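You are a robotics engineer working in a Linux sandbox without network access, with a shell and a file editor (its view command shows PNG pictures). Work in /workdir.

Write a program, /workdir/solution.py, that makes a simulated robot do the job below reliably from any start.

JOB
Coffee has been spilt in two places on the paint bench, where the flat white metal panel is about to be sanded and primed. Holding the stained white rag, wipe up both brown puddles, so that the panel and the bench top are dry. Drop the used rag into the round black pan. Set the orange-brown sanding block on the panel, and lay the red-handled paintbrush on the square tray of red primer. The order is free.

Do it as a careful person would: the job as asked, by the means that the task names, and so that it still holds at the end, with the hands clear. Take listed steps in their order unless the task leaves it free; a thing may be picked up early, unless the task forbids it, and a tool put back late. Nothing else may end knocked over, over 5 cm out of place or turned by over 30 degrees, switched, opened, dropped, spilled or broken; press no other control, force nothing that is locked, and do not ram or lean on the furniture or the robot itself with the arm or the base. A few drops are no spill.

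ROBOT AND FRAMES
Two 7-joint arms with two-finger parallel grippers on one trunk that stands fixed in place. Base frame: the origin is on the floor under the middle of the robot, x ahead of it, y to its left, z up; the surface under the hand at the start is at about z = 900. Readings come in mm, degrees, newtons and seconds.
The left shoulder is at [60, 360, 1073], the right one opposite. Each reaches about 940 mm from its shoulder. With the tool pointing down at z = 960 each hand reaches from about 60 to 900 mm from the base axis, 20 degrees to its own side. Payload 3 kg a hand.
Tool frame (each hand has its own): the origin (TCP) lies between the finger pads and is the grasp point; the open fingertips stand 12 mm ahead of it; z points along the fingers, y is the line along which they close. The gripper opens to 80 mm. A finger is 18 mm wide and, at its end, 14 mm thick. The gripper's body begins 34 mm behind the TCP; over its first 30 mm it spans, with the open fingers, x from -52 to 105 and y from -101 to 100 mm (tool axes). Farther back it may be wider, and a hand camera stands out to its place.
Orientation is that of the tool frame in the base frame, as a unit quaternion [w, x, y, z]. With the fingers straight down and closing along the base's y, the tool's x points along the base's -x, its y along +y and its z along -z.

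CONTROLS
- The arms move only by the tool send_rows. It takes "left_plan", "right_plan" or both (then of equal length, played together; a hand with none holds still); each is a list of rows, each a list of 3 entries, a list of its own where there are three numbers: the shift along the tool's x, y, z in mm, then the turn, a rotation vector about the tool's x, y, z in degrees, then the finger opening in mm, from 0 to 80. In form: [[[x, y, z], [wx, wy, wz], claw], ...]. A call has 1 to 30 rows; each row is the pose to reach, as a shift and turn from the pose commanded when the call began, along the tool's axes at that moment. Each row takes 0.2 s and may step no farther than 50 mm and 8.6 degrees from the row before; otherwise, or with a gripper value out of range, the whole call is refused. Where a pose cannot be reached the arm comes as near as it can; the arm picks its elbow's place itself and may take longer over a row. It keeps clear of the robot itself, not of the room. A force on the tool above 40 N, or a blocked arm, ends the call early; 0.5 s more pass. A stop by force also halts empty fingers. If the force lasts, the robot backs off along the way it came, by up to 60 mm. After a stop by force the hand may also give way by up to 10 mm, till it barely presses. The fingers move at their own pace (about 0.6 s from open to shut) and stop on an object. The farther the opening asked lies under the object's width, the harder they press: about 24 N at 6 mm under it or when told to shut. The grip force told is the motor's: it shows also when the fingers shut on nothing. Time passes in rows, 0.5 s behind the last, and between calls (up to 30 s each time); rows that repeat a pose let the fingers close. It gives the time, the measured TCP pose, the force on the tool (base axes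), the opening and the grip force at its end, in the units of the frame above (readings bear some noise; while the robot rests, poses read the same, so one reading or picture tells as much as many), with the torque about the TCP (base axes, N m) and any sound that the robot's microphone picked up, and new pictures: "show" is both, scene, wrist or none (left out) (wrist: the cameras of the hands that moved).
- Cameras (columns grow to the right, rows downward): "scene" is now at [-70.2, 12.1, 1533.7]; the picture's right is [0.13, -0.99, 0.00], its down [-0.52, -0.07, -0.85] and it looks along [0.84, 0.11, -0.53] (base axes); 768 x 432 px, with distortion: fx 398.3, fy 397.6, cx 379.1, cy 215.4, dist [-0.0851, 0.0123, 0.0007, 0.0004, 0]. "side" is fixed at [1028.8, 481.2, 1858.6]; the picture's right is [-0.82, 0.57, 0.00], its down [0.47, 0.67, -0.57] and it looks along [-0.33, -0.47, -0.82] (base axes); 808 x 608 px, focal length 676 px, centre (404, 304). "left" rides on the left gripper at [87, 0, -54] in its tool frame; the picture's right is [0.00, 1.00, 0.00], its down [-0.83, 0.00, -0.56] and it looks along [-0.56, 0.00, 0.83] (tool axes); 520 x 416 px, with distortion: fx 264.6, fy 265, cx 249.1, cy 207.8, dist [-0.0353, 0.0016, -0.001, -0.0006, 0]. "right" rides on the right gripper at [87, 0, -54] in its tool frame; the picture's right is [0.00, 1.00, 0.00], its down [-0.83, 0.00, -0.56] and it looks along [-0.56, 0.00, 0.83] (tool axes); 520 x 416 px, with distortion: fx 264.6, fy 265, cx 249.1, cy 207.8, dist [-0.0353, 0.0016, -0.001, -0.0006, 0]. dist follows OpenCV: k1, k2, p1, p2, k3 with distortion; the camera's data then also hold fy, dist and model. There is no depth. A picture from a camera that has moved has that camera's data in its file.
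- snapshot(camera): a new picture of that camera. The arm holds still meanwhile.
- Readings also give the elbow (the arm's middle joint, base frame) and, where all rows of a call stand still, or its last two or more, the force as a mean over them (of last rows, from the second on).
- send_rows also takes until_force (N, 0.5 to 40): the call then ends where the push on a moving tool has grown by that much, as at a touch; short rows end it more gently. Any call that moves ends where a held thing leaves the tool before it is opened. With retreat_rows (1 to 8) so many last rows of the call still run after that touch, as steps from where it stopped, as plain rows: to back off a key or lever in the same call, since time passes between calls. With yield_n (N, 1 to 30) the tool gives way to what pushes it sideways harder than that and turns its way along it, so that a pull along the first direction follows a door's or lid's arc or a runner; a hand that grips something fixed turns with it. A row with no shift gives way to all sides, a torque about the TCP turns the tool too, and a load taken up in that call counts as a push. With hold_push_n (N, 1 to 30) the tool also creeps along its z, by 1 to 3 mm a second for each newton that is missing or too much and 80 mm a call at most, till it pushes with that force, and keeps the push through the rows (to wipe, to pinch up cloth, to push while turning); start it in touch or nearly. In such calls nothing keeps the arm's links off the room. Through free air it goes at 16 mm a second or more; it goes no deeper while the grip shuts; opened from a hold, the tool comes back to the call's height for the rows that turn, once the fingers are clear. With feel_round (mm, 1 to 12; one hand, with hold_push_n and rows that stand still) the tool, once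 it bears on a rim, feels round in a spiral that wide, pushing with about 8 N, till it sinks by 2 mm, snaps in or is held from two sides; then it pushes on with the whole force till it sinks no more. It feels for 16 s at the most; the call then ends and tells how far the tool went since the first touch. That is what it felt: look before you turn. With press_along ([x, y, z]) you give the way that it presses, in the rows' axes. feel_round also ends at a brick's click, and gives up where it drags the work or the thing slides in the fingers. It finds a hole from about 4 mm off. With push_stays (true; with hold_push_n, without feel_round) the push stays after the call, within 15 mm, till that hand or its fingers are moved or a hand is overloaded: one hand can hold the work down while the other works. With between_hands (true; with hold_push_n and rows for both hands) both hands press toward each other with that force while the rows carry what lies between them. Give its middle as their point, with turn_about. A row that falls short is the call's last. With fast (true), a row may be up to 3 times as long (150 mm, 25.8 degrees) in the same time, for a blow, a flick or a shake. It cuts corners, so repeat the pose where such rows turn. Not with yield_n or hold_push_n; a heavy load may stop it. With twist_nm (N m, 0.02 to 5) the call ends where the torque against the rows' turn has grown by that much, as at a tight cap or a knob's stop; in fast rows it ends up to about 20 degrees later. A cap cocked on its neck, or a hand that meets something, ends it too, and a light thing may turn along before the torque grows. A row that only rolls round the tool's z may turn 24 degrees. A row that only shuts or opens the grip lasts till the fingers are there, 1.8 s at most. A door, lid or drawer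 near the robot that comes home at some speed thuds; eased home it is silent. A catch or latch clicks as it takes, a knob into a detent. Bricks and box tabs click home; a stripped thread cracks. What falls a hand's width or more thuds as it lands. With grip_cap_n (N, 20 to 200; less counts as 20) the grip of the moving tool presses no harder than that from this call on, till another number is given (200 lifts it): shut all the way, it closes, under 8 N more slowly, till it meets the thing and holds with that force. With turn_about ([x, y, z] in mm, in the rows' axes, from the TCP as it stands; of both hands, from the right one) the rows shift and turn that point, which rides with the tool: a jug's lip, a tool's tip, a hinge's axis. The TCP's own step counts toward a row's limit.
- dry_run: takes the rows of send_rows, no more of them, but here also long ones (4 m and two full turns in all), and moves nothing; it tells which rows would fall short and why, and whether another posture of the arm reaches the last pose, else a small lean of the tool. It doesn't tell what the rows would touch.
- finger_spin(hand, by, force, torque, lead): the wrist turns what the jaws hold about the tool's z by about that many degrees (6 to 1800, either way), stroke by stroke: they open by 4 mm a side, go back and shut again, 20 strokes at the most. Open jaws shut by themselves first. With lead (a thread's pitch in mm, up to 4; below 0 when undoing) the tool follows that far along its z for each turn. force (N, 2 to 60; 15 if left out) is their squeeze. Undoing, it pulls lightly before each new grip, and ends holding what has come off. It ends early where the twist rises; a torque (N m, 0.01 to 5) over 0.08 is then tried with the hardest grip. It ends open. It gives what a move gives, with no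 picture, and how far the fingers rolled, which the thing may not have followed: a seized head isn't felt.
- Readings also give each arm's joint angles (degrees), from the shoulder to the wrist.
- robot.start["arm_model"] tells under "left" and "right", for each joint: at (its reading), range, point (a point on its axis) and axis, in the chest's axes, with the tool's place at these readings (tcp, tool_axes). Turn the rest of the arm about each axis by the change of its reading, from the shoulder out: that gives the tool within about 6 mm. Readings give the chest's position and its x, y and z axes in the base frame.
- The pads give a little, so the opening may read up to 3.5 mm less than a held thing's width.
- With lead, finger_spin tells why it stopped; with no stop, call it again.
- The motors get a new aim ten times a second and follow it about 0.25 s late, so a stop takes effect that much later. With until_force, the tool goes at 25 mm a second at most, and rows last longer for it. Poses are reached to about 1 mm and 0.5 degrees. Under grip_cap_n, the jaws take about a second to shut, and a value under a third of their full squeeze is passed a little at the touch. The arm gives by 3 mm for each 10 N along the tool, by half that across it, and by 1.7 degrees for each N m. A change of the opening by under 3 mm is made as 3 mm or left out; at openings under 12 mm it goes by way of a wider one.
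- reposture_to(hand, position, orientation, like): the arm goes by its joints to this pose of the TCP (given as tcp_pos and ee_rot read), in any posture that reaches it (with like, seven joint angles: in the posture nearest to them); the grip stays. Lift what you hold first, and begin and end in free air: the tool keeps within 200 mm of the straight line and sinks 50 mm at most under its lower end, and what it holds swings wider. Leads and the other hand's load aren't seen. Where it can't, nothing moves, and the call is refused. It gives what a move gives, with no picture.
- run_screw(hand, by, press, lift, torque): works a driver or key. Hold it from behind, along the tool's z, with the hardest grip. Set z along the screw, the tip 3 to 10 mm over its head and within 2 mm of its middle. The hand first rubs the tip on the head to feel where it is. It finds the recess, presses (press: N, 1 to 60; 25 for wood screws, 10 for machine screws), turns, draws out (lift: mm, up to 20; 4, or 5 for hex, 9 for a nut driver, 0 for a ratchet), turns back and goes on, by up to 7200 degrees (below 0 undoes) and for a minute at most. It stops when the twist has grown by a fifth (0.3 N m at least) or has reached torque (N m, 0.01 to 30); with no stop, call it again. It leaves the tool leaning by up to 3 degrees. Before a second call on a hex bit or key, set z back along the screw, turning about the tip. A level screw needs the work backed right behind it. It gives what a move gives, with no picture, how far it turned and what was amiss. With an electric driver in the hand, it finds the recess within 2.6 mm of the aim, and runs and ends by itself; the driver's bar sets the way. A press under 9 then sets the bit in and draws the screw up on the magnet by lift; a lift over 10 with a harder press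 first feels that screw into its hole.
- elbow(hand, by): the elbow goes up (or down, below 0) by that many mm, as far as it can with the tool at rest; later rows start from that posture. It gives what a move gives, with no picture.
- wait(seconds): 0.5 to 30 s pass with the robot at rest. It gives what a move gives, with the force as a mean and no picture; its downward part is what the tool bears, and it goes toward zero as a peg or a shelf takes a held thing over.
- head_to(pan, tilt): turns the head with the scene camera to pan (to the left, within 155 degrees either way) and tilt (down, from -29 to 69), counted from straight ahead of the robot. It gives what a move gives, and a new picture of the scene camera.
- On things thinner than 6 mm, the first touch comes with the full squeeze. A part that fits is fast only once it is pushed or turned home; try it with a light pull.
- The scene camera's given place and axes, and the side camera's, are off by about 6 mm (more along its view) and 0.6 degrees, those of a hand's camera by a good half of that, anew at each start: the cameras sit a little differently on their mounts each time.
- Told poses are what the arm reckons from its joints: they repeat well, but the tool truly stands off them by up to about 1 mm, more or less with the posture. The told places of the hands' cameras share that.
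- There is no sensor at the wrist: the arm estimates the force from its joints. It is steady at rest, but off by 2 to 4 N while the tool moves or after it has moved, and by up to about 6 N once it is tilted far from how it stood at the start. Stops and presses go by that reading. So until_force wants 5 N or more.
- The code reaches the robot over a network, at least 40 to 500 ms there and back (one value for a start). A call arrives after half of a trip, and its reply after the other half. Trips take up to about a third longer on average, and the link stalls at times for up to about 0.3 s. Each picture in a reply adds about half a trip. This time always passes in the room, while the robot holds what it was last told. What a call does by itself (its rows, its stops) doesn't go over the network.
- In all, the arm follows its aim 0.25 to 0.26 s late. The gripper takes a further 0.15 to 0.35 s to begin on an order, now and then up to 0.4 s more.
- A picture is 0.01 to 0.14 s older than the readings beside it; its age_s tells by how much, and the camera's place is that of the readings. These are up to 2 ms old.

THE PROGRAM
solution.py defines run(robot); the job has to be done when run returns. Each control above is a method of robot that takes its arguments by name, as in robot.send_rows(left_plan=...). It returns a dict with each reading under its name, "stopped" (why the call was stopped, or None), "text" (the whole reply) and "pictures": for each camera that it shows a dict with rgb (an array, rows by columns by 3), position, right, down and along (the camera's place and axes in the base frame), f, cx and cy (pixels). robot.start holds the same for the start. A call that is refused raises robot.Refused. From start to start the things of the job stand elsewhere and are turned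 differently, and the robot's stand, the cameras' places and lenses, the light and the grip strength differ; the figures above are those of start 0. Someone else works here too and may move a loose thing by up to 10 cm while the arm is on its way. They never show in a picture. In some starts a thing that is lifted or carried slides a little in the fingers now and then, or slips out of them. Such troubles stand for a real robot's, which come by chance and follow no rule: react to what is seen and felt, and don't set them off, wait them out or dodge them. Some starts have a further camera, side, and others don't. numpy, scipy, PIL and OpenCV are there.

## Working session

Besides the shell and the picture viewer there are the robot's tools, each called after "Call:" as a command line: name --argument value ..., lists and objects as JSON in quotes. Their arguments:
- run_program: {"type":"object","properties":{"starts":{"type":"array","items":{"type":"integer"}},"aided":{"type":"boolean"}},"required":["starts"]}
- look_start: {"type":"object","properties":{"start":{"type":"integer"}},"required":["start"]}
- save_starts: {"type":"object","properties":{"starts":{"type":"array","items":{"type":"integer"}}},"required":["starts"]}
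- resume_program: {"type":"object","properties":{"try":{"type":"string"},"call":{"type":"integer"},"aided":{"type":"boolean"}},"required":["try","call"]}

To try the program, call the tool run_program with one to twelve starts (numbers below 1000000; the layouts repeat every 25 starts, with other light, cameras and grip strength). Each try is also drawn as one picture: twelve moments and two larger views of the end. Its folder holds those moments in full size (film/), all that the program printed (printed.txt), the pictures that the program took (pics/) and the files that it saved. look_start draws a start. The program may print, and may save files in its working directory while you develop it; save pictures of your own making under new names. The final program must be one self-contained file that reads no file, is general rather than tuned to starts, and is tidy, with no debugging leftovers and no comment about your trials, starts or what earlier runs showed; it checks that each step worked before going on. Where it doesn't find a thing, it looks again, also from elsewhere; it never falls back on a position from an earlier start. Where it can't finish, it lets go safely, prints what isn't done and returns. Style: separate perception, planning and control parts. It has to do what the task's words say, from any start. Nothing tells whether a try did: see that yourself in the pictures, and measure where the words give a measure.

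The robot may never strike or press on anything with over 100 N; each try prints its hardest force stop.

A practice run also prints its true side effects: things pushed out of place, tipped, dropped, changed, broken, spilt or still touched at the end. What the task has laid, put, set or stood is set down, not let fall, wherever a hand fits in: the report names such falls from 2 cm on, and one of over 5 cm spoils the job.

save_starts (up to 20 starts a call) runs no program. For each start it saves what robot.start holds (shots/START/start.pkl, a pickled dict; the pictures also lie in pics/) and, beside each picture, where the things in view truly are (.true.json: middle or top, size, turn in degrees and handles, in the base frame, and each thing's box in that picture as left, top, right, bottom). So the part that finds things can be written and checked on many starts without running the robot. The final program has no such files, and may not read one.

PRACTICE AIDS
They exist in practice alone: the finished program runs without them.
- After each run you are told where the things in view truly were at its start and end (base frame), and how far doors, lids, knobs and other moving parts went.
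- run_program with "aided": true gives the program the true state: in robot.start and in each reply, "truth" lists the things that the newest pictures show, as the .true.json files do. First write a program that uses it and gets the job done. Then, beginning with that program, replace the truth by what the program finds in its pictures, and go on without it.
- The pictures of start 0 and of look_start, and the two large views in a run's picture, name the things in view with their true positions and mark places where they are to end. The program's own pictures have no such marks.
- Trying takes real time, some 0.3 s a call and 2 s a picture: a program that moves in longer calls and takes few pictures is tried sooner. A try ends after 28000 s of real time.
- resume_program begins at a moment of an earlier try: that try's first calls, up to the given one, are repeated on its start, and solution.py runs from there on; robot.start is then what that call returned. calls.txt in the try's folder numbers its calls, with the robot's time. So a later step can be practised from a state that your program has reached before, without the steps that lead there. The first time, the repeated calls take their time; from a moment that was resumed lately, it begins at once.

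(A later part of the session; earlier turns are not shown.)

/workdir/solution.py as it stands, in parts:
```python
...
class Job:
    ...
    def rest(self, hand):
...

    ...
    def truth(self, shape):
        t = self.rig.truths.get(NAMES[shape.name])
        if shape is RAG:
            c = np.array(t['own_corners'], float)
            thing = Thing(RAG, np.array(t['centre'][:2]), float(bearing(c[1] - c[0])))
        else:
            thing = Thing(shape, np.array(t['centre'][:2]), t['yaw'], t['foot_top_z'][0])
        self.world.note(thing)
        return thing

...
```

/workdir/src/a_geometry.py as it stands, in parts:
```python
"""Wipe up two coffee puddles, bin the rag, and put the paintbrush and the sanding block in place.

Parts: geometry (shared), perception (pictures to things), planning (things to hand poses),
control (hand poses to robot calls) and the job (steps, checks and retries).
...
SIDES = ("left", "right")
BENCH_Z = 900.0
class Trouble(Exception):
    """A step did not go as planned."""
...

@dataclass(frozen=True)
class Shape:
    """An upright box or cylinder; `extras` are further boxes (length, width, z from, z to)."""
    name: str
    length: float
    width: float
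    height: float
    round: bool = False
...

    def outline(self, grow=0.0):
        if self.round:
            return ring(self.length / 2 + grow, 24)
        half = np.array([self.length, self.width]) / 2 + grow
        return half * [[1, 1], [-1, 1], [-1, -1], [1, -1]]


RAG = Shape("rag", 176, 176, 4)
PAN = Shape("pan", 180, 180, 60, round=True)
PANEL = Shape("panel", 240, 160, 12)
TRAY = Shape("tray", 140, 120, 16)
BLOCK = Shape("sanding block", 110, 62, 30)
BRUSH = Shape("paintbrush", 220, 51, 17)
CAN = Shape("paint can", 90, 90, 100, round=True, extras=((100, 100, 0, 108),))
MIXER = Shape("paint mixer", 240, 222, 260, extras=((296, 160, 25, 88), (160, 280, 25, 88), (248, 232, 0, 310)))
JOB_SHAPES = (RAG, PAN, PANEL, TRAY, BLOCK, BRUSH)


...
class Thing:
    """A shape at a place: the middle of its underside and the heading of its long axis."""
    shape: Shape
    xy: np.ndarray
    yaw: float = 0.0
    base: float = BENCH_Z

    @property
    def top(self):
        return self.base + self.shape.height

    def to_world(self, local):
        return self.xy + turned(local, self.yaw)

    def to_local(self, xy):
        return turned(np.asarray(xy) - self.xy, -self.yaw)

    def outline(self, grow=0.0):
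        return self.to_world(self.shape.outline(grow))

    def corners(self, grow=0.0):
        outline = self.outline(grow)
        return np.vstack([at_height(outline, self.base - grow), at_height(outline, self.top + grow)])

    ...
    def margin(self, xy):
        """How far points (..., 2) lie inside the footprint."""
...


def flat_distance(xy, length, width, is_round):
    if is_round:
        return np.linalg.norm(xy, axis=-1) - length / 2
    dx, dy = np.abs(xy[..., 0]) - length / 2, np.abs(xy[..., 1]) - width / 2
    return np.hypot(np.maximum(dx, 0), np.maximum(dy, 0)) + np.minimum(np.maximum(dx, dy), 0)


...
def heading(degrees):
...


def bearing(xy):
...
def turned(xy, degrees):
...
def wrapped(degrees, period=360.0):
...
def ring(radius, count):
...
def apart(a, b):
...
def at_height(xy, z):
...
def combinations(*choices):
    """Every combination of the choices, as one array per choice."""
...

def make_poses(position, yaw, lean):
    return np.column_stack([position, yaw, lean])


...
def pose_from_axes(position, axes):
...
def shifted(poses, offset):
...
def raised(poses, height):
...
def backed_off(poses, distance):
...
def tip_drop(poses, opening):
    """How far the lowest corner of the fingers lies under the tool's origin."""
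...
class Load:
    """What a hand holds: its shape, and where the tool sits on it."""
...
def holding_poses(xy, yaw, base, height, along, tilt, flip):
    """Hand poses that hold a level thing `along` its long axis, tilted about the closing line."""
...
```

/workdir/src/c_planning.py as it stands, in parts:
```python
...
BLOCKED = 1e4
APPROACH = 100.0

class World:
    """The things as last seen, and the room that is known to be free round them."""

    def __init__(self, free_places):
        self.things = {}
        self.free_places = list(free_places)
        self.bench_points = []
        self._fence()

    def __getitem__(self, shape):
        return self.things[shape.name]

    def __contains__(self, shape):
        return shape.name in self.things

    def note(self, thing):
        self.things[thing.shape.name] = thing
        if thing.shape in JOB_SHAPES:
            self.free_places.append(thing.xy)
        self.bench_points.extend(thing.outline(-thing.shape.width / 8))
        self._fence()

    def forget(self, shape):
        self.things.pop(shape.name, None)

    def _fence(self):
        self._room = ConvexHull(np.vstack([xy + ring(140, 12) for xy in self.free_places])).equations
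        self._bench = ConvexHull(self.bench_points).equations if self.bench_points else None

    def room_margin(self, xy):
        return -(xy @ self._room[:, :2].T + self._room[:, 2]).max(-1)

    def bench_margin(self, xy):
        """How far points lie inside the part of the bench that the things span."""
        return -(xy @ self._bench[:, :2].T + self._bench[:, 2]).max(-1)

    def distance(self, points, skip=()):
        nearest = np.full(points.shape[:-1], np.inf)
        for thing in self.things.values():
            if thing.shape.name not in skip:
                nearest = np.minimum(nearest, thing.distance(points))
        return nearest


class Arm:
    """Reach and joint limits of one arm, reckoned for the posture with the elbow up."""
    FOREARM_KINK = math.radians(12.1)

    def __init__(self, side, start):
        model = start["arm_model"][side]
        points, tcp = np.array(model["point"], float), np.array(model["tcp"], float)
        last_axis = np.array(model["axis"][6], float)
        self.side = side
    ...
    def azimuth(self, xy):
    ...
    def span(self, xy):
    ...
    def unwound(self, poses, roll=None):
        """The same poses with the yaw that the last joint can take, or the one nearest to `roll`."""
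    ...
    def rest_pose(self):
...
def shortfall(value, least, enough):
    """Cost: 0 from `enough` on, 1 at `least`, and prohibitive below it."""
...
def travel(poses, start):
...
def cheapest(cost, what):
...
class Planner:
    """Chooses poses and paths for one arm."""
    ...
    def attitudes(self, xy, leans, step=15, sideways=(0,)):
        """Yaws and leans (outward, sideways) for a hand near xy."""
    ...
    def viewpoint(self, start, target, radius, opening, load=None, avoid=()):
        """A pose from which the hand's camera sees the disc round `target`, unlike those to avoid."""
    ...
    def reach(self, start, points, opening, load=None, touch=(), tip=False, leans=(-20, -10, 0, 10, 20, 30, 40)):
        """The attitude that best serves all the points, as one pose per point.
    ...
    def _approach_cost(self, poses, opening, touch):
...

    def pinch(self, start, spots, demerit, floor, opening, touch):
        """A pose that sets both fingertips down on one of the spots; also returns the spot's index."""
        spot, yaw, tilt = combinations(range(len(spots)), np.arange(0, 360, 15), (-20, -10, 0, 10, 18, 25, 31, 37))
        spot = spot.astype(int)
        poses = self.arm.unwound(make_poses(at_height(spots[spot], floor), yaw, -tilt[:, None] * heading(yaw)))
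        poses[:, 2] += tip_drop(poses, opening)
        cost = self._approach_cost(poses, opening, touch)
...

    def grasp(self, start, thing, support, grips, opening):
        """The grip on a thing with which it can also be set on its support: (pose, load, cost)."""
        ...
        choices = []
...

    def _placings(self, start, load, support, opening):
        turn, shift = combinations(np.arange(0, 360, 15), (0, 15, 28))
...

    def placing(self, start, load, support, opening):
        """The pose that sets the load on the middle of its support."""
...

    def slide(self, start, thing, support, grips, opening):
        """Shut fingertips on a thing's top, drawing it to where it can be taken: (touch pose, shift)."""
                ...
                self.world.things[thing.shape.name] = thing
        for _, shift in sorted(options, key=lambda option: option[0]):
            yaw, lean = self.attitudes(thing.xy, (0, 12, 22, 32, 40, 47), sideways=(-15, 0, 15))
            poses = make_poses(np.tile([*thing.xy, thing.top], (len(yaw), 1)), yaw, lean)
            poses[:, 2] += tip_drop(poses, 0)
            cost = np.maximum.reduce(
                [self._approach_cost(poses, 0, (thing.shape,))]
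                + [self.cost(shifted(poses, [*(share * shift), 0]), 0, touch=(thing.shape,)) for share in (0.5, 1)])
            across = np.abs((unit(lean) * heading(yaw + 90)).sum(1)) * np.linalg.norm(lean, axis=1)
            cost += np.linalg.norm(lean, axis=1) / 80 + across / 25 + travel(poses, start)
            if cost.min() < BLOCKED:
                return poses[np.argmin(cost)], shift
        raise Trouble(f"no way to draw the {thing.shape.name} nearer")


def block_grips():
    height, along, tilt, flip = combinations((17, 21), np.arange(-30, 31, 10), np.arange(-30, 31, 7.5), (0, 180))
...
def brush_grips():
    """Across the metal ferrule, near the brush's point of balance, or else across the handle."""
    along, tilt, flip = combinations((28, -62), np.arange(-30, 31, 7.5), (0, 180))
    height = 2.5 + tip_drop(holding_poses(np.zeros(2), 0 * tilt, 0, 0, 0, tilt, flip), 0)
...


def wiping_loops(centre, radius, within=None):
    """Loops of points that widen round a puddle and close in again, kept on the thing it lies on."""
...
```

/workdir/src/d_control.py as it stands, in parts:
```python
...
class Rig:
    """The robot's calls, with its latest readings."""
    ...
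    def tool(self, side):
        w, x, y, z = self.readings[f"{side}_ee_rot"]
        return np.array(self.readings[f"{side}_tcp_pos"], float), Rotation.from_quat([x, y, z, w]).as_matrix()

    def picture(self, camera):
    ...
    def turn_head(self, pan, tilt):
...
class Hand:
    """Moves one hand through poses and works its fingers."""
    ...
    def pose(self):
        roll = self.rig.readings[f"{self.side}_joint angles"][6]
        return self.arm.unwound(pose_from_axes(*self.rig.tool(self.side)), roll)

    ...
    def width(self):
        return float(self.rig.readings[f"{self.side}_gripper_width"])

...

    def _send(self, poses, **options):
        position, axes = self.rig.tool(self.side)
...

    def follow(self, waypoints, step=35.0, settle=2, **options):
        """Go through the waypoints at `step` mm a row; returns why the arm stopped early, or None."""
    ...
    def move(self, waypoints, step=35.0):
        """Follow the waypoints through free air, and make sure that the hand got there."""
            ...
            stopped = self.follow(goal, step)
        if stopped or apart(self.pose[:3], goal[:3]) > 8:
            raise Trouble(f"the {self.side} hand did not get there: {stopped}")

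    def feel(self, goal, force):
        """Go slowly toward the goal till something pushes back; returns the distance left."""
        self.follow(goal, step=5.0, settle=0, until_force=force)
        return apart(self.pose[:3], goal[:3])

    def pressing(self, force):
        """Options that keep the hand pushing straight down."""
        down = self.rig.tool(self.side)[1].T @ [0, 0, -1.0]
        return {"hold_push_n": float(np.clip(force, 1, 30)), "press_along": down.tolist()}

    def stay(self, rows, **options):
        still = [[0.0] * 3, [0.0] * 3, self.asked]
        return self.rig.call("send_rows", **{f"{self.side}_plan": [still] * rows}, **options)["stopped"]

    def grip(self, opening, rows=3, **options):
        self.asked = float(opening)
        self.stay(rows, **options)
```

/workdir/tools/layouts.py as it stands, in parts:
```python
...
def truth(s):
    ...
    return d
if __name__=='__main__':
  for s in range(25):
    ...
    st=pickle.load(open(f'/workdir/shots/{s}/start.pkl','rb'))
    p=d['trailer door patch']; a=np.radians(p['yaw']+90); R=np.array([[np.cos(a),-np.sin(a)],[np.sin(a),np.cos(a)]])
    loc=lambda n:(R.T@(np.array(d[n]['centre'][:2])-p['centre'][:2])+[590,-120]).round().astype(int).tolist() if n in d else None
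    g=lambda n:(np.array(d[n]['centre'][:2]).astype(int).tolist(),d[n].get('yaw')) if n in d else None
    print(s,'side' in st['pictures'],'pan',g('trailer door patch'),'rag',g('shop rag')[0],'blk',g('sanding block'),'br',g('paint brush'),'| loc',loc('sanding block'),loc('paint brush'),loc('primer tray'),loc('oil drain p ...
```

View /workdir/scratch/m.png

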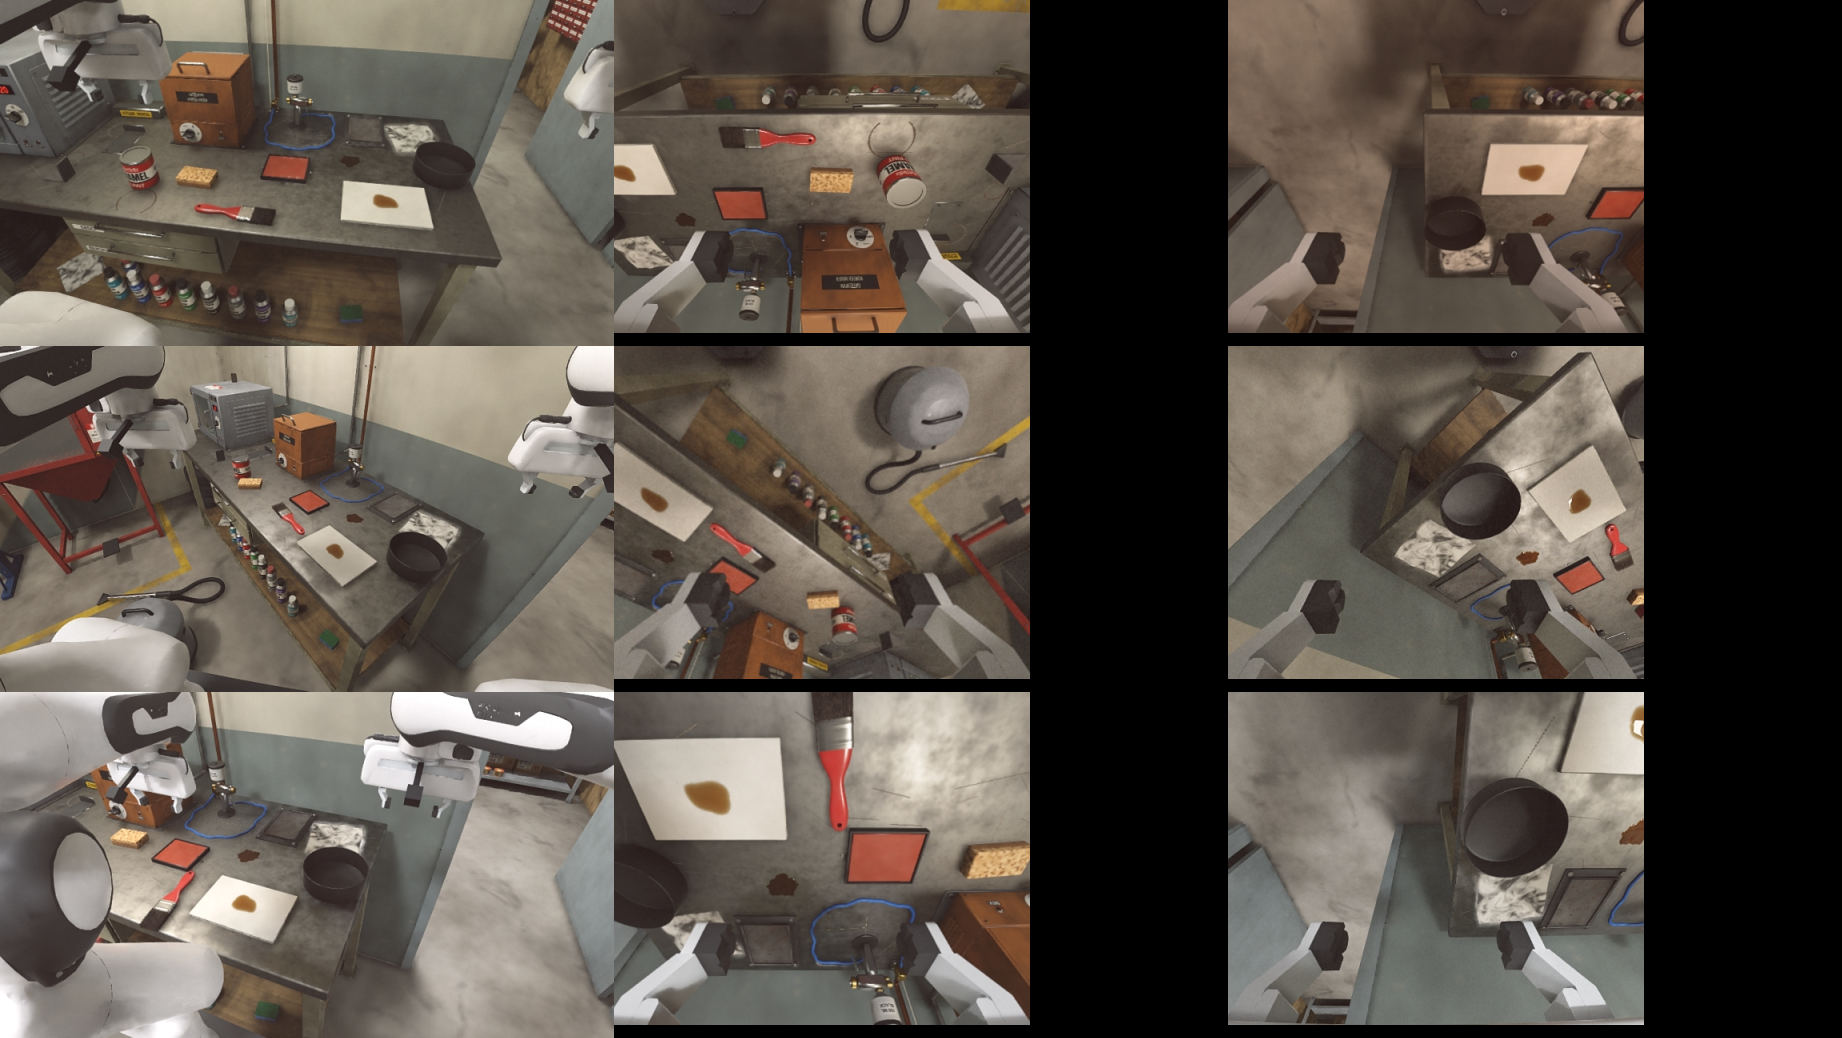

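```bash
cd /workdir; python3 - <<'EOF'
p='src/c_planning.py'; s=open(p).read()
a=s.index('class World:'); b=s.index('class Arm:')
s=s[:a]+'''class World:
    """The things as last seen, and the room that is known to be free: from the robot out to each of them."""
    CELL, CELLS, ELBOW_ROOM = 8.0, 400, 145.0

    def __init__(self, own_places):
        self.things = {}
        self.puddles = []
        self._own_room = np.vstack([xy + ring(self.ELBOW_ROOM, 16) for xy in own_places])
        self._room = np.zeros((self.CELLS, self.CELLS), np.uint8)
        self._bench_points = []
        self.clear_way_to(own_places[0])

    def __getitem__(self, shape):
        return self.things[shape.name]

    def __contains__(self, shape):
        return shape.name in self.things

    def note(self, thing):
        self.things[thing.shape.name] = thing
        self._bench_points.extend(thing.outline(-thing.shape.width / 8))
        self._bench = ConvexHull(self._bench_points).equations
        if thing.shape not in FIXTURES:
            self.clear_way_to(thing.xy)

    def forget(self, shape):
        self.things.pop(shape.name, None)

    def _cells(self, xy):
        return np.clip(np.rint(xy / self.CELL + self.CELLS / 2), 0, self.CELLS - 1).astype(np.int32)

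    def clear_way_to(self, xy):
        corners = self._cells(np.vstack([self._own_room, xy + ring(self.ELBOW_ROOM, 16)]))
        cv2.fillConvexPoly(self._room, cv2.convexHull(corners), 1)
        inside, outside = (ndimage.distance_transform_edt(self._room == value) for value in (1, 0))
        self._room_margin = self.CELL * (inside - outside)

    def room_margin(self, xy):
        cells = self._cells(xy)
        return self._room_margin[cells[..., 1], cells[..., 0]]

    def bench_margin(self, xy):
        """How far points lie inside the part of the bench that the things span."""
        return -(xy @ self._bench[:, :2].T + self._bench[:, 2]).max(-1)

    def floor(self, xy):
        """The height at which a thing at xy comes to rest."""
        under = [self[shape] for shape in (PANEL, TRAY) if shape in self]
        return max([BENCH_Z] + [thing.top for thing in under if thing.margin(xy) > 0])

    def distance(self, points, skip=()):
        nearest = np.full(points.shape[:-1], np.inf)
        for thing in self.things.values():
            if thing.shape.name not in skip:
                nearest = np.minimum(nearest, thing.distance(points))
        return nearest


'''+s[b:]
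old=s[s.index("        for _, shift in sorted(options"):s.index("        raise Trouble(f\"no way to draw")]
new='''        yaw, lean = self.attitudes(thing.xy, (0, 12, 22, 32, 40, 47), sideways=(-15, 0, 15))
        which, along = combinations(range(len(yaw)), (0, -22, 22))
        yaw, lean = yaw[which.astype(int)], lean[which.astype(int)]
        poses = make_poses(at_height(thing.xy + np.outer(along, heading(thing.yaw)), thing.top), yaw, lean)
        poses[:, 2] += tip_drop(poses, 0)
        across = np.abs((lean * heading(yaw + 90)).sum(1))
        demerit = np.linalg.norm(lean, axis=1) / 80 + across / 25 + np.abs(along) / 25 + travel(poses, start)
        touching = self._approach_cost(poses, 0, (thing.shape,))
        for _, shift in sorted(options, key=lambda option: option[0]):
            drawing = [self.cost(shifted(poses, [*(share * shift), 0]), 0, touch=(thing.shape,)) for share in (0.5, 1)]
            cost = np.maximum.reduce([touching] + drawing) + demerit
            if cost.min() < BLOCKED:
                return poses[np.argmin(cost)], shift
'''
s=s.replace(old,new)
s=s.replace("combinations((28, -62), np.arange","combinations((20, -62), np.arange")
old=s[s.index("    def pinch(self"):s.index("    def grasp(self")]
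new='''    def pinch(self, start, rag, opening):
        """A pose that sets both fingertips down on the rag, and the load that it then is."""
        grid = np.column_stack(combinations(np.arange(-64, 65, 16), np.arange(-64, 65, 16)))
        spots = rag.to_world(grid)
        spots = spots[rag.margin(spots) > 22]
        spot, yaw, tilt = combinations(range(len(spots)), np.arange(0, 360, 15), (-20, -10, 0, 10, 18, 25, 31, 37))
        xy = spots[spot.astype(int)]
        poses = self.arm.unwound(make_poses(at_height(xy, rag.base), yaw, -tilt[:, None] * heading(yaw)))
        poses[:, 2] += tip_drop(poses, opening)
        tips = xy[:, None] + np.array([-0.5, 0.5])[:, None] * opening * heading(yaw + 90)[:, None]
        cost = (np.linalg.norm(xy - rag.xy, axis=1) / 45) ** 2 + np.abs(tilt) / 50 + travel(poses, start)
        cost += shortfall(rag.margin(tips).min(1), 5, 25)
        fit = np.flatnonzero(cost < BLOCKED)
        cost[fit] += self._approach_cost(poses[fit], opening, (RAG,))
        best = cheapest(cost, "pinch the rag")
        hang = np.linalg.norm(rag.outline() - xy[best], axis=1).max() - 15 if rag.shape is RAG else 170.0
        return poses[best], Load(Shape(RAG.name, 120, 120, hang, round=True), hang, hangs=True)

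    def hoist(self, start, load):
        """A pose above the start in which a hanging load is clear of the bench."""
        rise, inward, lean = combinations((25, 50, 75), (0, 30, 60, 100), (0, 8, 16))
        outward = heading(self.arm.azimuth(start[:2]))
        position = at_height(start[:2] - np.outer(inward, outward), BENCH_Z + load.height + rise)
        poses = make_poses(position, np.full(len(rise), start[3]), start[4:] + np.outer(lean, outward))
        cost = self.cost(poses, 0, load) + inward / 100 + lean / 30 + rise / 200
        return poses[cheapest(cost, "lift the rag")]

'''
s=s.replace(old,new)
open(p,'w').write(s)

p='src/a_geometry.py'; s=open(p).read()
s=s.replace('''PAN = Shape(''','''HEAP = Shape("rag", 110, 110, 25, round=True)
PAN = Shape(''')
s=s.replace('''JOB_SHAPES = (RAG, PAN, PANEL, TRAY, BLOCK, BRUSH)
''','''FIXTURES = (MIXER, CAN)
''')
s=s.replace('''def flat_distance(''','''@dataclass(frozen=True)
class Puddle:
    centre: np.ndarray
    radius: float


def flat_distance(''',1)
open(p,'w').write(s)

p='src/d_control.py'; s=open(p).read()
s=s.replace('''    def _send(self''','''    @property
    def holding(self):
        return self.load is not None and self.width > (0.8 if self.load.hangs else 10.0)

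    def check_load(self):
        if self.load is not None and not self.holding:
            raise Trouble(f"the {self.load.shape.name} is not in the fingers")

    def _send(self''')
s=s.replace('''        if stopped or apart(self.pose[:3], goal[:3]) > 8:''','''        self.check_load()
        if stopped or apart(self.pose[:3], goal[:3]) > 8:''')
s=s.replace('''        self.follow(goal, step=5.0, settle=0, until_force=force)
        return apart(self.pose[:3], goal[:3])
''','''        self.follow(goal, step=5.0, settle=0, until_force=force)
        self.check_load()
        return apart(self.pose[:3], goal[:3])

    def land(self, pose):
        """Come in along the fingers and set them down where `pose` has them; returns the idle force."""
        self.move(backed_off(pose, 65))
        if self.feel(backed_off(pose, 14), 9) > 3:
            raise Trouble(f"the {self.side} hand met something on its way down")
        self.stay(2)
        idle = self.lift_force
        self.feel(raised(pose, -6), 6)
        return idle
''')
open(p,'w').write(s)
EOF
cat > src/e_job.py <<'EOF'


# ======================================================================================
# The job
# ======================================================================================

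OPEN = 80.0
PINCH_OPENING = 60.0
HOVER = 30.0
TRIES = 4


@dataclass(frozen=True)
class Errand:
    """A thing to be set on another."""
    shape: Shape
    onto: Shape
    grips: tuple
    widths: tuple
    least_margin: float


BLOCK_ERRAND = Errand(BLOCK, PANEL, block_grips(), (54, 67), 45)
BRUSH_ERRAND = Errand(BRUSH, TRAY, brush_grips(), (18, 57), 28)


class Job:
    def __init__(self, robot):
        self.rig = Rig(robot)
        self.hands = [Hand(self.rig, Arm(side, robot.start)) for side in SIDES]
        self.world = World([place[:2] for hand in self.hands for place in (hand.arm.shoulder, hand.arm.rest_pose())])
        for hand in self.hands:
            self.world.clear_way_to(hand.pose[:2])
        self.finder = Finder(self.world)
        self.taken_from = {}
        self.pinches = 0
        self.dry = False

    # ---- Getting about ----

    def planner(self, hand):
        return Planner(hand.arm, self.world)

    def go(self, hand, goal):
        route = self.planner(hand).route(hand.pose, goal, hand.asked, hand.load)
        hand.move(route, step=35.0 if hand.load is None else 25.0)

    def park(self, hand):
        if hand.load is None and apart(hand.pose[:3], hand.arm.rest_pose()[:3]) > 20:
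            self.go(hand, hand.arm.rest_pose())

    def hand_for(self, places):
        """The hand that is loaded, or else the one nearest to the places; the other gets out of its way."""
        chosen = min(self.hands, key=lambda hand: (hand.load is None, max(hand.arm.span(xy) for xy in places)))
        for hand in self.hands:
            if hand is not chosen:
                self.park(hand)
        return chosen

    # ---- Looking ----

    def view(self, picture):
        own = [OwnHand(*self.rig.tool(hand.side), hand.width, hand.arm.shoulder, hand.elbow,
                       hand.load and hand.load.thing(hand.pose)) for hand in self.hands]
        return View(picture, own)

    def hand_view(self, hand):
        return self.view(self.rig.picture(hand.side))

    def look(self, hand, target, radius, earlier=()):
        """A picture of the disc round `target`, from another place than the earlier views."""
        avoid = [view.position for view in earlier]
        self.go(hand, self.planner(hand).viewpoint(hand.pose, target, radius, hand.asked, hand.load, avoid))
        return self.hand_view(hand)

    def survey(self, shapes):
        """Look over the bench with the hands out of the way; returns the views and the shapes not seen."""
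        for hand in self.hands:
            self.park(hand)
        views = [self.view(self.rig.turn_head(pan, 38)) for pan in (38, -22, 8)]
        views += [self.hand_view(hand) for hand in self.hands]
        return views, [shape for shape in shapes if not self.sight(views, shape)]

    def sight(self, views, shape, near=None):
        thing = self.finder.find(views, shape, near)
        if thing:
            self.world.note(thing)
        return thing

    def search(self, shapes, puddles=0):
        """Survey the bench, then look at it from nearer by as long as something is missing."""
        views, missing = self.survey(shapes)
        closer = []
        places = [thing.xy for thing in self.world.things.values() if thing.shape not in FIXTURES]
        while True:
            if puddles and PANEL in self.world:
                self.world.puddles = self.finder.puddles(views + closer)
            if not places or not missing and len(self.world.puddles) >= puddles:
                return missing
            place = places.pop() if closer else np.mean(places, axis=0)
            try:
                closer.append(self.look(self.hand_for([place]), at_height(place, BENCH_Z), 190, closer))
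            except Trouble as trouble:
                print(trouble)
                self.recover()
                places = places[:-1]
                continue
            missing = [shape for shape in missing if not self.sight(closer[-1:], shape)]

    def known(self, shape):
        if shape not in self.world and self.search([shape]):
            raise Trouble(f"the {shape.name} is nowhere to be seen")
        return self.world[shape]

    def locate(self, hand, shape):
        """Measure a thing from near by, looking from elsewhere if it isn't seen or has moved."""
        views = []
        for _ in range(TRIES + 1):
            last = self.known(shape)
            views.append(self.look(hand, at_height(last.xy, last.top), last.shape.radius + 15, views))
            thing = self.sight(views[-1:], shape, last)
            if thing and apart(thing.xy, last.xy) < 45:
                return thing
            if not thing and len(views) >= 2:
                self.world.forget(shape)
        raise Trouble(f"the {shape.name} cannot be made out")

    def approach(self, hand, shape, plan):
        """Bring the hand before the pose that `plan` gives for the thing, till a last look confirms it."""
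        thing = self.world[shape]
        pose, outcome = plan(thing)
        for _ in range(TRIES):
            self.go(hand, backed_off(pose, APPROACH))
            thing = self.sight([self.hand_view(hand)], shape, thing) or self.locate(hand, shape)
            pose, outcome = plan(thing)
            if travel(backed_off(pose, APPROACH), hand.pose) < 0.022:
                return pose, outcome
        raise Trouble(f"the {shape.name} does not stay in place")

    # ---- The rag ----

    def take_rag(self, hand):
        self.locate(hand, RAG)
        hand.asked = PINCH_OPENING
        pose, load = self.approach(hand, RAG, lambda rag: self.planner(hand).pinch(hand.pose, rag, PINCH_OPENING))
        idle = hand.land(pose)
        press = hand.pressing(min(12 + 3 * self.pinches, 18) + idle)
        self.pinches += 1
        hand.stay(3, **press)
        hand.grip(0, rows=8, **press)
        hand.follow(backed_off(hand.pose, 4), step=2.0, settle=4)
        self.lifted(hand, load)
        hand.move(backed_off(hand.pose, 30), step=10.0)
        hand.move(self.planner(hand).hoist(hand.pose, load), step=20.0)

    def lifted(self, hand, load):
        self.taken_from[hand.side] = self.world[load.shape]
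        self.world.forget(load.shape)
        hand.load = load

    def wipe(self, hand, puddle):
        """Lay the rag on a puddle and rub it round, pressing so lightly that the panel stays put."""
        panel = self.world[PANEL] if puddle.centre[2] > BENCH_Z else None
        loops = wiping_loops(puddle.centre[:2], np.clip(puddle.radius + 5, 30, 55), panel)
        points = at_height(np.vstack([puddle.centre[:2], loops[2][::2]]), puddle.centre[2] + 6)
        points = np.vstack([points, points[0] + [0, 0, hand.load.height]])
        low = self.planner(hand).reach(hand.pose, points, 0, hand.load, (PANEL,), tip=True)[0]
        self.go(hand, raised(low, hand.load.height))
        idle = hand.lift_force
        hand.move(raised(low, 45), step=10.0)
        hand.feel(raised(low, 5), 7)
        hand.stay(5)
        gap = max(5.0, hand.pose[2] - low[2])
        for loop in loops:
            poses = np.tile(raised(low, gap), (len(loop) + 1, 1))
            poses[:, :2] = np.vstack([loop, loop[:1]])
            hand.move(poses, step=12.0)
            push = hand.lift_force - idle
            gap = gap + 1.5 if push > 4 else gap if push > 2.5 else max(-0.5, gap - max(2.5, gap / 2))
        hand.move(raised(low, hand.load.height + 10), step=18.0)

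    def wet_spots(self, hand, puddle):
        """What is left of a puddle, as seen from near by."""
        views = []
        for _ in range(TRIES):
            views.append(self.look(hand, puddle.centre, 80, views))
            if puddle.centre[2] > BENCH_Z:
                self.sight(views[-1:], PANEL, self.world[PANEL])
            spots = self.finder.remains(views[-1], puddle)
            if spots is not None:
                return spots
        raise Trouble("a puddle's place cannot be seen")

    def wipe_up(self):
        self.known(PANEL)
        places = [puddle.centre[:2] for puddle in self.world.puddles] + [self.known(PAN).xy]
        if not any(hand.load for hand in self.hands):
            places.append(self.known(RAG).xy)
        hand = self.hand_for(places)
        if hand.load is None:
            self.take_rag(hand)
        while self.world.puddles:
            puddle = self.world.puddles[0]
            spots = self.wet_spots(hand, puddle) or [puddle]
            for _ in range(TRIES):
                self.world.puddles[0] = puddle = spots[0]
                self.wipe(hand, puddle)
                spots = self.wet_spots(hand, puddle)
                if not spots:
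                    break
            else:
                raise Trouble("a stain does not come off")
            self.world.puddles.pop(0)

    def bin_rag(self):
        places = [self.known(PAN).xy]
        if not any(hand.load for hand in self.hands):
            places.append(self.known(RAG).xy)
        hand = self.hand_for(places)
        if hand.load is None:
            self.take_rag(hand)
        pan = self.locate(hand, PAN)
        for _ in range(TRIES):
            heights = pan.top + np.array([5, hand.load.height + 15])
            low, high = self.planner(hand).reach(hand.pose, at_height([pan.xy] * 2, heights), 70, hand.load, (PAN,))
            self.go(hand, high)
            seen = self.sight([self.hand_view(hand)], PAN, pan) or pan
            if apart(seen.xy, pan.xy) < 15:
                break
            pan = self.locate(hand, PAN)
        hand.move(low, step=12.0)
        hand.grip(70, rows=6)
        hand.load = None
        hand.move(high, step=20.0)
        hand.asked = OPEN
        views = []
        for _ in range(2):
            views.append(self.look(hand, at_height(pan.xy, pan.base + 20), PAN.radius + 50, views))
            if self.finder.holds_rag(views[-1], self.sight(views[-1:], PAN, pan) or pan):
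                return
        raise Trouble("the rag is not in the pan")

    # ---- The block and the brush ----

    def draw_nearer(self, hand, errand):
        """Slide a thing that is out of reach, or hemmed in, with the fingertips on its top."""
        def plan(thing):
            return self.planner(hand).slide(hand.pose, thing, self.world[errand.onto], errand.grips, OPEN)

        plan(self.world[errand.shape])
        hand.asked = 0.0
        pose, shift = self.approach(hand, errand.shape, plan)
        press = hand.pressing(6 + hand.land(pose))
        if abs(hand.pose[2] - pose[2]) > 5:
            raise Trouble(f"the fingertips missed the {errand.shape.name}")
        hand.stay(3, **press)
        hand.follow(shifted(hand.pose, [*shift, 0]), step=8.0, **press)
        thing = self.world[errand.shape]
        self.world.note(replace(thing, xy=thing.xy + hand.pose[:2] - pose[:2]))
        hand.move(raised(hand.pose, 25), step=12.0)
        hand.asked = OPEN

    def pick_up(self, hand, errand):
        def plan(thing):
            return self.planner(hand).grasp(hand.pose, thing, self.world[errand.onto], errand.grips, OPEN)

        hand.asked = OPEN
        self.locate(hand, errand.onto)
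        for _ in range(TRIES - 1):
            thing = self.locate(hand, errand.shape)
            if self.planner(hand).within_easy_reach(hand.pose, thing, self.world[errand.onto], errand.grips, OPEN):
                break
            self.draw_nearer(hand, errand)
        else:
            self.locate(hand, errand.shape)
        pose, load = self.approach(hand, errand.shape, lambda thing: plan(thing)[:2])
        hand.move(backed_off(pose, 55))
        if hand.feel(pose, 8) > 5:
            raise Trouble(f"the fingers did not get round the {errand.shape.name}")
        hand.grip(0, rows=5)
        if not errand.widths[0] <= hand.width <= errand.widths[1]:
            raise Trouble(f"the grip on the {errand.shape.name} is amiss")
        self.lifted(hand, load)
        hand.move(backed_off(hand.pose, HOVER / math.cos(math.radians(load.tilt))), step=10.0)

    def set_down(self, hand, goal):
        """Lower the load till it rests, open, and draw the hand back."""
        if hand.feel(raised(goal, -6), 6) < 1 and hand.feel(raised(goal, -22), 6) < 1 and not hand.load.hangs:
            raise Trouble(f"the {hand.load.shape.name} finds nothing to rest on")
        load, pose = hand.load, hand.pose
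        hand.grip(OPEN, rows=4)
        hand.load = None
        self.note_fallen(load, pose)
        hand.move(backed_off(hand.pose, APPROACH), step=20.0)

    def is_done(self, hand, errand):
        support = self.locate(hand, errand.onto)
        return support.margin(self.locate(hand, errand.shape).xy) >= errand.least_margin

    def put(self, errand):
        places = [self.known(errand.onto).xy]
        if not any(hand.load for hand in self.hands):
            places.append(self.known(errand.shape).xy)
        hand = self.hand_for(places)
        if hand.load is None:
            self.pick_up(hand, errand)
        for _ in range(TRIES):
            support = self.world[errand.onto]
            goal = self.planner(hand).placing(hand.pose, hand.load, support, OPEN)
            self.go(hand, raised(goal, HOVER))
            views = [self.hand_view(hand), self.view(self.rig.picture("scene"))]
            if not self.finder.has_moved(views, support) or not self.sight(views, errand.onto, support):
                break
        self.set_down(hand, goal)
        if not self.is_done(hand, errand):
            raise Trouble(f"the {errand.shape.name} is not on the {errand.onto.name}")

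    # ---- Setbacks ----

    def note_fallen(self, load, pose):
        xy, yaw, _ = load.place(pose)
        self.world.note(Thing(HEAP if load.hangs else load.shape, xy, float(yaw), self.world.floor(xy)))

    def recover(self):
        """After a setback: note what has slipped, and get the empty hands clear of the bench."""
        for hand in self.hands:
            if hand.load is not None and not hand.holding:
                self.note_fallen(hand.load, hand.pose)
                hand.load = None
            if hand.load is None and hand.width > 5:
                hand.grip(OPEN, rows=4)
            clear = BENCH_Z + (hand.load.height + HOVER if hand.load else APPROACH)
            if hand.pose[2] < clear:
                hand.follow(backed_off(hand.pose, clear - hand.pose[2]), step=12.0)
            if hand.load is None:
                hand.asked = OPEN

    def let_go(self):
        """Put back what a hand still holds, or else set it down where the hand is."""
        for hand in self.hands:
            if hand.load is None:
                continue
            origin = self.taken_from[hand.side]
            try:
                goal = self.planner(hand).returning(hand.pose, hand.load, origin, OPEN)
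                self.go(hand, raised(goal, max(HOVER, hand.load.height * hand.load.hangs)))
            except Trouble as trouble:
                print(trouble)
                goal = hand.pose
                goal[2] = BENCH_Z + (25 if hand.load.hangs else hand.load.height)
            self.set_down(hand, goal)

    def attempt(self, step, *arguments, tries=TRIES):
        """Do a step, trying anew after each setback; tells whether it worked."""
        for _ in range(tries):
            try:
                step(*arguments)
                return True
            except Trouble as trouble:
                print("Setback:", trouble)
                try:
                    self.recover()
                except Trouble as further:
                    print("Setback:", further)
        return False

    # ---- The whole job ----

    def begin(self):
        for hand in self.hands:
            hand.move(hand.arm.rest_pose())
        self.search([PANEL, TRAY, PAN, RAG, BLOCK, BRUSH, *FIXTURES], puddles=2)

    def work(self):
        """Do the steps; returns what is left undone."""
        self.attempt(self.begin)
        undone = []
        found = len(self.world.puddles)
        if not (self.attempt(self.wipe_up, tries=6) and found >= 2):
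            undone.append("the puddles are not both wiped up")
        if not self.attempt(self.bin_rag):
            undone.append("the rag is not in the pan")
        errands = [BLOCK_ERRAND, BRUSH_ERRAND]
        for tries in (1, TRIES, TRIES):
            for errand in list(errands):
                self.attempt(self.let_go)
                if self.attempt(self.put, errand, tries=tries):
                    errands = [other for other in errands if other is not errand]
        undone += [f"the {errand.shape.name} is not on the {errand.onto.name}" for errand in errands]
        self.attempt(self.let_go)
        for hand in self.hands:
            self.attempt(self.park, hand)
        return undone


def run(robot):
    undone = Job(robot).work()
    print("Not done: " + "; ".join(undone) if undone else "The job is done.")
EOF
python3 - <<'EOF'
p='/workdir/src/c_planning.py'; s=open(p).read()
s=s.replace('''    def _placings(self''','''    def within_easy_reach(self, start, thing, support, grips, opening):
        """Whether to take the thing as it lies: it is easy, or at least possible where sliding it is not."""
        try:
            if self.grasp(start, thing, support, grips, opening)[2] < 2.6:
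                return True
        except Trouble:
            return False
        try:
            self.slide(start, thing, support, grips, opening)
        except Trouble:
            return True
        return False

    def _placings(self''')
s=s.replace('''    def slide(self''','''    def returning(self, start, load, origin, opening):
        """The pose that puts the load back where it was taken."""
        if load.hangs:
            return self.reach(start, at_height(origin.xy, origin.base + 25), opening, load, (RAG,))[0]
        return self.arm.unwound(holding_poses(origin.xy, origin.yaw, origin.base,
                                              load.height, load.along, load.tilt, load.flip))[0]

    def slide(self''')
open(p,'w').write(s)
p='/workdir/src/a_geometry.py'; s=open(p).read()
s=s.replace('''    def outline(self, grow=0.0):
        if self.round:''','''    @property
    def radius(self):
        return (self.length if self.round else math.hypot(self.length, self.width)) / 2

    def outline(self, grow=0.0):
        if self.round:''')
open(p,'w').write(s)
p='/workdir/src/d_control.py'; s=open(p).read()
s=s.replace('''    @property
    def lift_force''','''    @property
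    def elbow(self):
        return np.array(self.rig.readings[f"{self.side}_elbow"], float)

    @property
    def lift_force''')
open(p,'w').write(s)
EOF
cat > src/b_stub.py <<'EOF'


NAMES = {'rag': 'shop rag', 'pan': 'oil drain pan', 'panel': 'trailer door patch', 'tray': 'primer tray',
         'sanding block': 'sanding block', 'paintbrush': 'paint brush'}
TRUTH = {}


def OwnHand(*a):
    return a


class View:
    def __init__(self, picture, own):
        self.position = np.array(picture['position'])


class Finder:
    def __init__(self, world):
        self.world = world
        self.looks = {}
        self.frame = None

    def local(self, x, y):
        p = self.frame
        return p.xy + turned([x - 590, y + 120], p.yaw + 90)

    def find(self, views, shape, near=None):
        if shape is MIXER:
            return Thing(MIXER, self.local(910, 480), self.frame.yaw)
        if shape is CAN:
            return Thing(CAN, self.local(590, 600))
        t = TRUTH.get(NAMES[shape.name])
        if t is None:
            return None
        if shape is RAG:
            c = np.array(t['own_corners'], float)
            xy = np.array(t['centre'][:2])
            if t.get('lies_open', 1) < 0.85:
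                return Thing(HEAP, xy, 0.0, self.world.floor(xy))
            return Thing(RAG, xy, float(bearing(c[1] - c[0])), self.world.floor(xy))
        thing = Thing(shape, np.array(t['centre'][:2]), t['yaw'], t['foot_top_z'][0])
        if shape is PANEL and self.frame is None:
            self.frame = thing
        return thing

    def puddles(self, views):
        p = self.world[PANEL]
        return [Puddle(at_height(p.xy, p.top), 33), Puddle(at_height(self.local(790, -20), BENCH_Z), 33)]

    def remains(self, view, puddle):
        key = puddle.centre[2] > BENCH_Z
        self.looks[key] = self.looks.get(key, 0) + 1
        return [self.puddles([])[0 if key else 1]] if self.looks[key] == 1 else []

    def holds_rag(self, view, pan):
        return pan.margin(np.array(TRUTH['shop rag']['centre'][:2])) > 10

    def has_moved(self, views, thing):
        return apart(self.find(views, thing.shape).xy, thing.xy) > 15
EOF
cat > src/dev.py <<'EOF'


def hook(job):
    import pickle, sys
    rig = job.rig
    log = []
    plain = rig.call
    truths = globals().setdefault('TRUTH', {})
    truths.clear()
    last = {}

    def record(reply):
        for t in reply.get('truth', []) or []:
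            truths[t['name']] = t
        frames, f = [], sys._getframe()
        while f:
            if isinstance(f.f_locals.get('self'), Job):
                shape = f.f_locals.get('shape')
                frames.append(f.f_code.co_name + (':' + shape.name if isinstance(shape, Shape) else ''))
            f = f.f_back
        tag = '/'.join(n for n in frames[::-1] if n not in ('work', 'attempt', 'hand_view', 'look'))
        for cam, pic in (reply.get('pictures') or {}).items():
            pic = dict(pic)
            if 'rgb' in pic:
                pic['png'] = cv2.imencode('.png', pic.pop('rgb')[..., ::-1])[1].tobytes()
            log.append(dict(cam=cam, tag=tag, pic=pic, truths=dict(truths), now=[t['name'] for t in reply.get('truth', []) or []],
                            readings={k: v for k, v in rig.readings.items() if k not in ('pictures', 'truth', 'text')},
                            world={n: dict(vars(t), shape=vars(t.shape)) for n, t in job.world.things.items()},
                            loads={h.side: None if h.load is None else dict(vars(h.load), shape=vars(h.load.shape)) for h in job.hands}))
            for t in reply.get('truth', []) or []:
                c = np.array(t['centre']) if 'centre' in t else None
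                held = any(h.load is not None for h in job.hands)
                if c is not None and t['name'] in last and not held and apart(c, last[t['name']]) > 12 and 'put' not in tag[-3:] and 'is_done' not in tag and not tag.endswith('bin_rag'):
                    print('  [moved]', reply.get('clock'), tag, t['name'], last[t['name']], c)
                if c is not None:
                    last[t['name']] = c

    def call(method, **arguments):
        reply = plain(method, **arguments)
        if reply.get('stopped') and 'as much as was asked' not in reply['stopped']:
            print('  [stop]', reply.get('clock'), reply['stopped'][:150])
        record(reply)
        return reply

    rig.call = call
    record(rig.robot.start)
    job.dump = lambda: pickle.dump(log, open('log.pkl', 'wb'))


def run(robot):
    np.set_printoptions(suppress=True, precision=1)
    job = Job(robot)
    hook(job)
    try:
        print('UNDONE', job.work(), job.rig.readings.get('clock'))
    finally:
        job.dump()
EOF
cat > tools/build.sh <<'EOF'
#!/bin/bash
# usage: build.sh stub|dev|final
cd /workdir
case $1 in
 stub) cat src/a_geometry.py src/b_stub.py src/c_planning.py src/d_control.py src/e_job.py src/dev.py > solution.py;;
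 dev) cat src/a_geometry.py src/b_perception.py src/c_planning.py src/d_control.py src/e_job.py src/dev.py > solution.py;;
 final) cat src/a_geometry.py src/b_perception.py src/c_planning.py src/d_control.py src/e_job.py > solution.py;;
esac
EOF
chmod +x tools/build.sh
cat > tools/fake.py <<'EOF'
"""Kinematic stand-in for the robot: checks the planning offline (stub perception)."""
import pickle,sys,time,types,numpy as np
from scipy.spatial.transform import Rotation as Rot
sys.path.insert(0,'/workdir/tools')
from layouts import truth
S=types.ModuleType('sol'); sys.modules['sol']=S
exec(compile(''.join(open('/workdir/src/'+f+'.py').read() for f in 'a_geometry b_stub c_planning d_control e_job'.split()),'sol','exec'),S.__dict__)
class Fake:
    class Refused(Exception): pass
    def __init__(s,n):
        s.start=pickle.load(open(f'/workdir/shots/{n}/start.pkl','rb')); s.t=truth(n); s.start['pictures']={}
        S.TRUTH.clear(); S.TRUTH.update(s.t)
        s.st={k:v for k,v in s.start.items()}; s.job=None; s.rows=0; s.pics=0
    def rep(s): return dict(s.st,stopped=None,pictures={})
    def send_rows(s,**k):
        for h in s.job.hands:
            rows=k.get(h.side+'_plan')
            if not rows: continue
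            s.rows+=len(rows)+3
            p,R=s.job.rig.tool(h.side); yaw=h.pose[3]
            for r in rows:
                q=p+R@r[0]; Q=R@Rot.from_rotvec(r[1],degrees=True).as_matrix(); pose=S.pose_from_axes(q,Q); yaw+=S.wrapped(pose[3]-yaw)
            if k.get('until_force')==6: q[2]+=5
            if 'hold_push_n' in k and np.linalg.norm(q-p)>10:
                t=min((s.t[n] for n in('sanding block','paint brush')),key=lambda t:S.apart(t['centre'][:2],p[:2])); t['centre']=(np.array(t['centre'])+[*(q-p)[:2],0]).tolist(); print('  slide',t['name'],h.pose.round(),(q-p).round())
            if h.load is not None:
                pose[3]=yaw; pose[:3]=q; th=h.load.thing(pose); t=s.t[S.NAMES[th.shape.name]]; t['centre']=[*th.xy.round().tolist(),0]; t['yaw']=round(th.yaw); t['foot_top_z']=[round(th.base),0]
            w=rows[-1][2]
            if w==0:
                w=s.st[h.side+'_gripper_width'] if h.load else 0
                for n,ww in(('shop rag',2.3),('sanding block',62),('paint brush',50)):
                    if not h.load and q[2]<(930 if ww>5 else 925) and S.apart(s.t[n]['centre'][:2],q[:2])<(95 if ww<5 else 70): w=ww
            x,y,z,qw=Rot.from_matrix(Q).as_quat()
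            s.st[h.side+'_tcp_pos']=q.tolist(); s.st[h.side+'_ee_rot']=[qw,x,y,z]; s.st[h.side+'_gripper_width']=w
            s.st[h.side+'_joint angles']=[0]*6+[h.arm.sign*(yaw-h.arm.azimuth(q[:2]))]
        return s.rep()
    def snapshot(s,camera):
        s.pics+=1
        pos=[0,0,1500]
        if camera in S.SIDES:
            p,R=s.job.rig.tool(camera); pos=p+R@S.CAMERA_AT
        return dict(s.rep(),pictures={camera:dict(position=pos)})
    def head_to(s,**k): return s.snapshot('scene')
def play(n,edit=None):
    f=Fake(n); t0=time.time()
    if edit: edit(f)
    job=S.Job(f); f.job=job
    ol=job.lifted
    def lifted(h,l): print('  take',l.shape.name,h.side,h.pose.round(),l.along,l.tilt); ol(h,l)
    job.lifted=lifted
    u=job.work()
    print('=====',n,u,'cpu',round(time.time()-t0,1),'robot s',round(f.rows*.2),'pics',f.pics,flush=True)
if __name__=='__main__':
  np.set_printoptions(suppress=True)
  for n in map(int,sys.argv[1:]): play(n)
EOF
export OMP_NUM_THREADS=1; (python3 tools/fake.py 0 2 20 6 > scratch/f1.txt 2>&1 &) ; python3 tools/fake.py 7 17 23 10; sleep 20; cat scratch/f1.txt
```

```text
  take rag left [770. 249. 915. -60.   0.   0.] 0.0 0.0
Setback: no way to reach there
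Setback: no way to reach there
Setback: no way to reach there
Setback: no way to reach there
Setback: no way to reach there
Setback: no way to reach there
  slide sanding block [511. 898. 943.  36.   8.   9.] [-44. -32.   0.]
  take sanding block left [467. 866. 917. -85.  -1.  15.] 0.0 15.0
  take paintbrush left [319. 577. 916.   7.  -7.  -1.] 20.0 7.5
===== 7 ['the puddles are not both wiped up'] cpu 39.8 robot s 218 pics 34
  take rag right [ 756. -263.  915.   -0.    0.    0.] 0.0 0.0
Setback: no way to draw the sanding block nearer
  take paintbrush left [ 823.  453.  917. -137.   16.   15.] 20.0 22.5
  slide sanding block [ 960.  434.  945. -159.   39.   18.] [-162.  -53.    0.]
  take sanding block left [798. 381. 917. -90.   0.  -0.] 0.0 0.0
===== 17 [] cpu 16.3 robot s 296 pics 32
  take rag right [ 931. -226.  917.  180.   31.   -0.] 0.0 0.0
  slide sanding block [739. 537. 943.   1.  12.   3.] [-53. -73.   0.]
  take sanding block left [686. 464. 917. -13.  -0.   0.] 0.0 0.0
  take paintbrush left [ 582.  157.  916. -107.    2.    7.] 20.0 7.5
===== 23 [] cpu 17.6 robot s 264 pics 30
  take rag right [ 931. -226.  917.  180.   31.   -0.] 0.0 0.0
  slide sanding block [733. 458. 943.   9.  12.   2.] [-55.   0.   0.]
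  take sanding block left [678. 458. 917. -34.   0.   0.] 0.0 0.0
  take paintbrush left [550. 374. 914. -58.  -0.   0.] 20.0 0.0
===== 10 [] cpu 16.0 robot s 264 pics 30
  take rag right [ 931. -226.  917.  180.   31.   -0.] 0.0 0.0
  take sanding block left [616. 427. 917. -93.   0.   0.] 10.0 0.0
  take paintbrush left [495. 263. 914. -92.  -0.   0.] 20.0 0.0
===== 0 [] cpu 9.1 robot s 250 pics 28
  take rag right [ 721. -369.  915.  150.    0.   -0.] 0.0 0.0
Setback: no way to reach there
Setback: no way to reach there
Setback: no way to reach there
Setback: no way to reach there
Setback: no way to reach there
Setback: no way to reach there
  slide sanding block [ 952.  426.  945. -160.   39.   18.] [-105.  -76.    0.]
  take sanding block left [847. 350. 917. -83.   2. -15.] 0.0 15.0
  take paintbrush left [ 729.  200.  917. -141.   17.   14.] 20.0 22.5
===== 2 ['the puddles are not both wiped up'] cpu 19.7 robot s 246 pics 34
  take rag right [ 685. -333.  915.  150.    0.   -0.] 0.0 0.0
  slide sanding block [ 961.  261.  947. -140.   41.   11.] [-138.  100.    0.]
  take sanding block left [ 823.  361.  917. -107.    0.    0.] 0.0 0.0
  take paintbrush left [ 656.  235.  914. -167.    0.   -0.] 20.0 0.0
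===== 20 [] cpu 17.9 robot s 286 pics 30
  take rag right [ 721. -298.  915.  150.    0.    0.] 0.0 0.0
Setback: no way to draw the sanding block nearer
  take paintbrush left [ 754.  394.  916. -139.    6.    5.] 20.0 -7.5
  slide sanding block [ 945.  386.  945. -147.   32.   16.] [-130.    0.    0.]
  take sanding block left [815. 386. 917. -65.  -0.  -0.] 0.0 0.0
===== 6 [] cpu 16.9 robot s 282 pics 32
```

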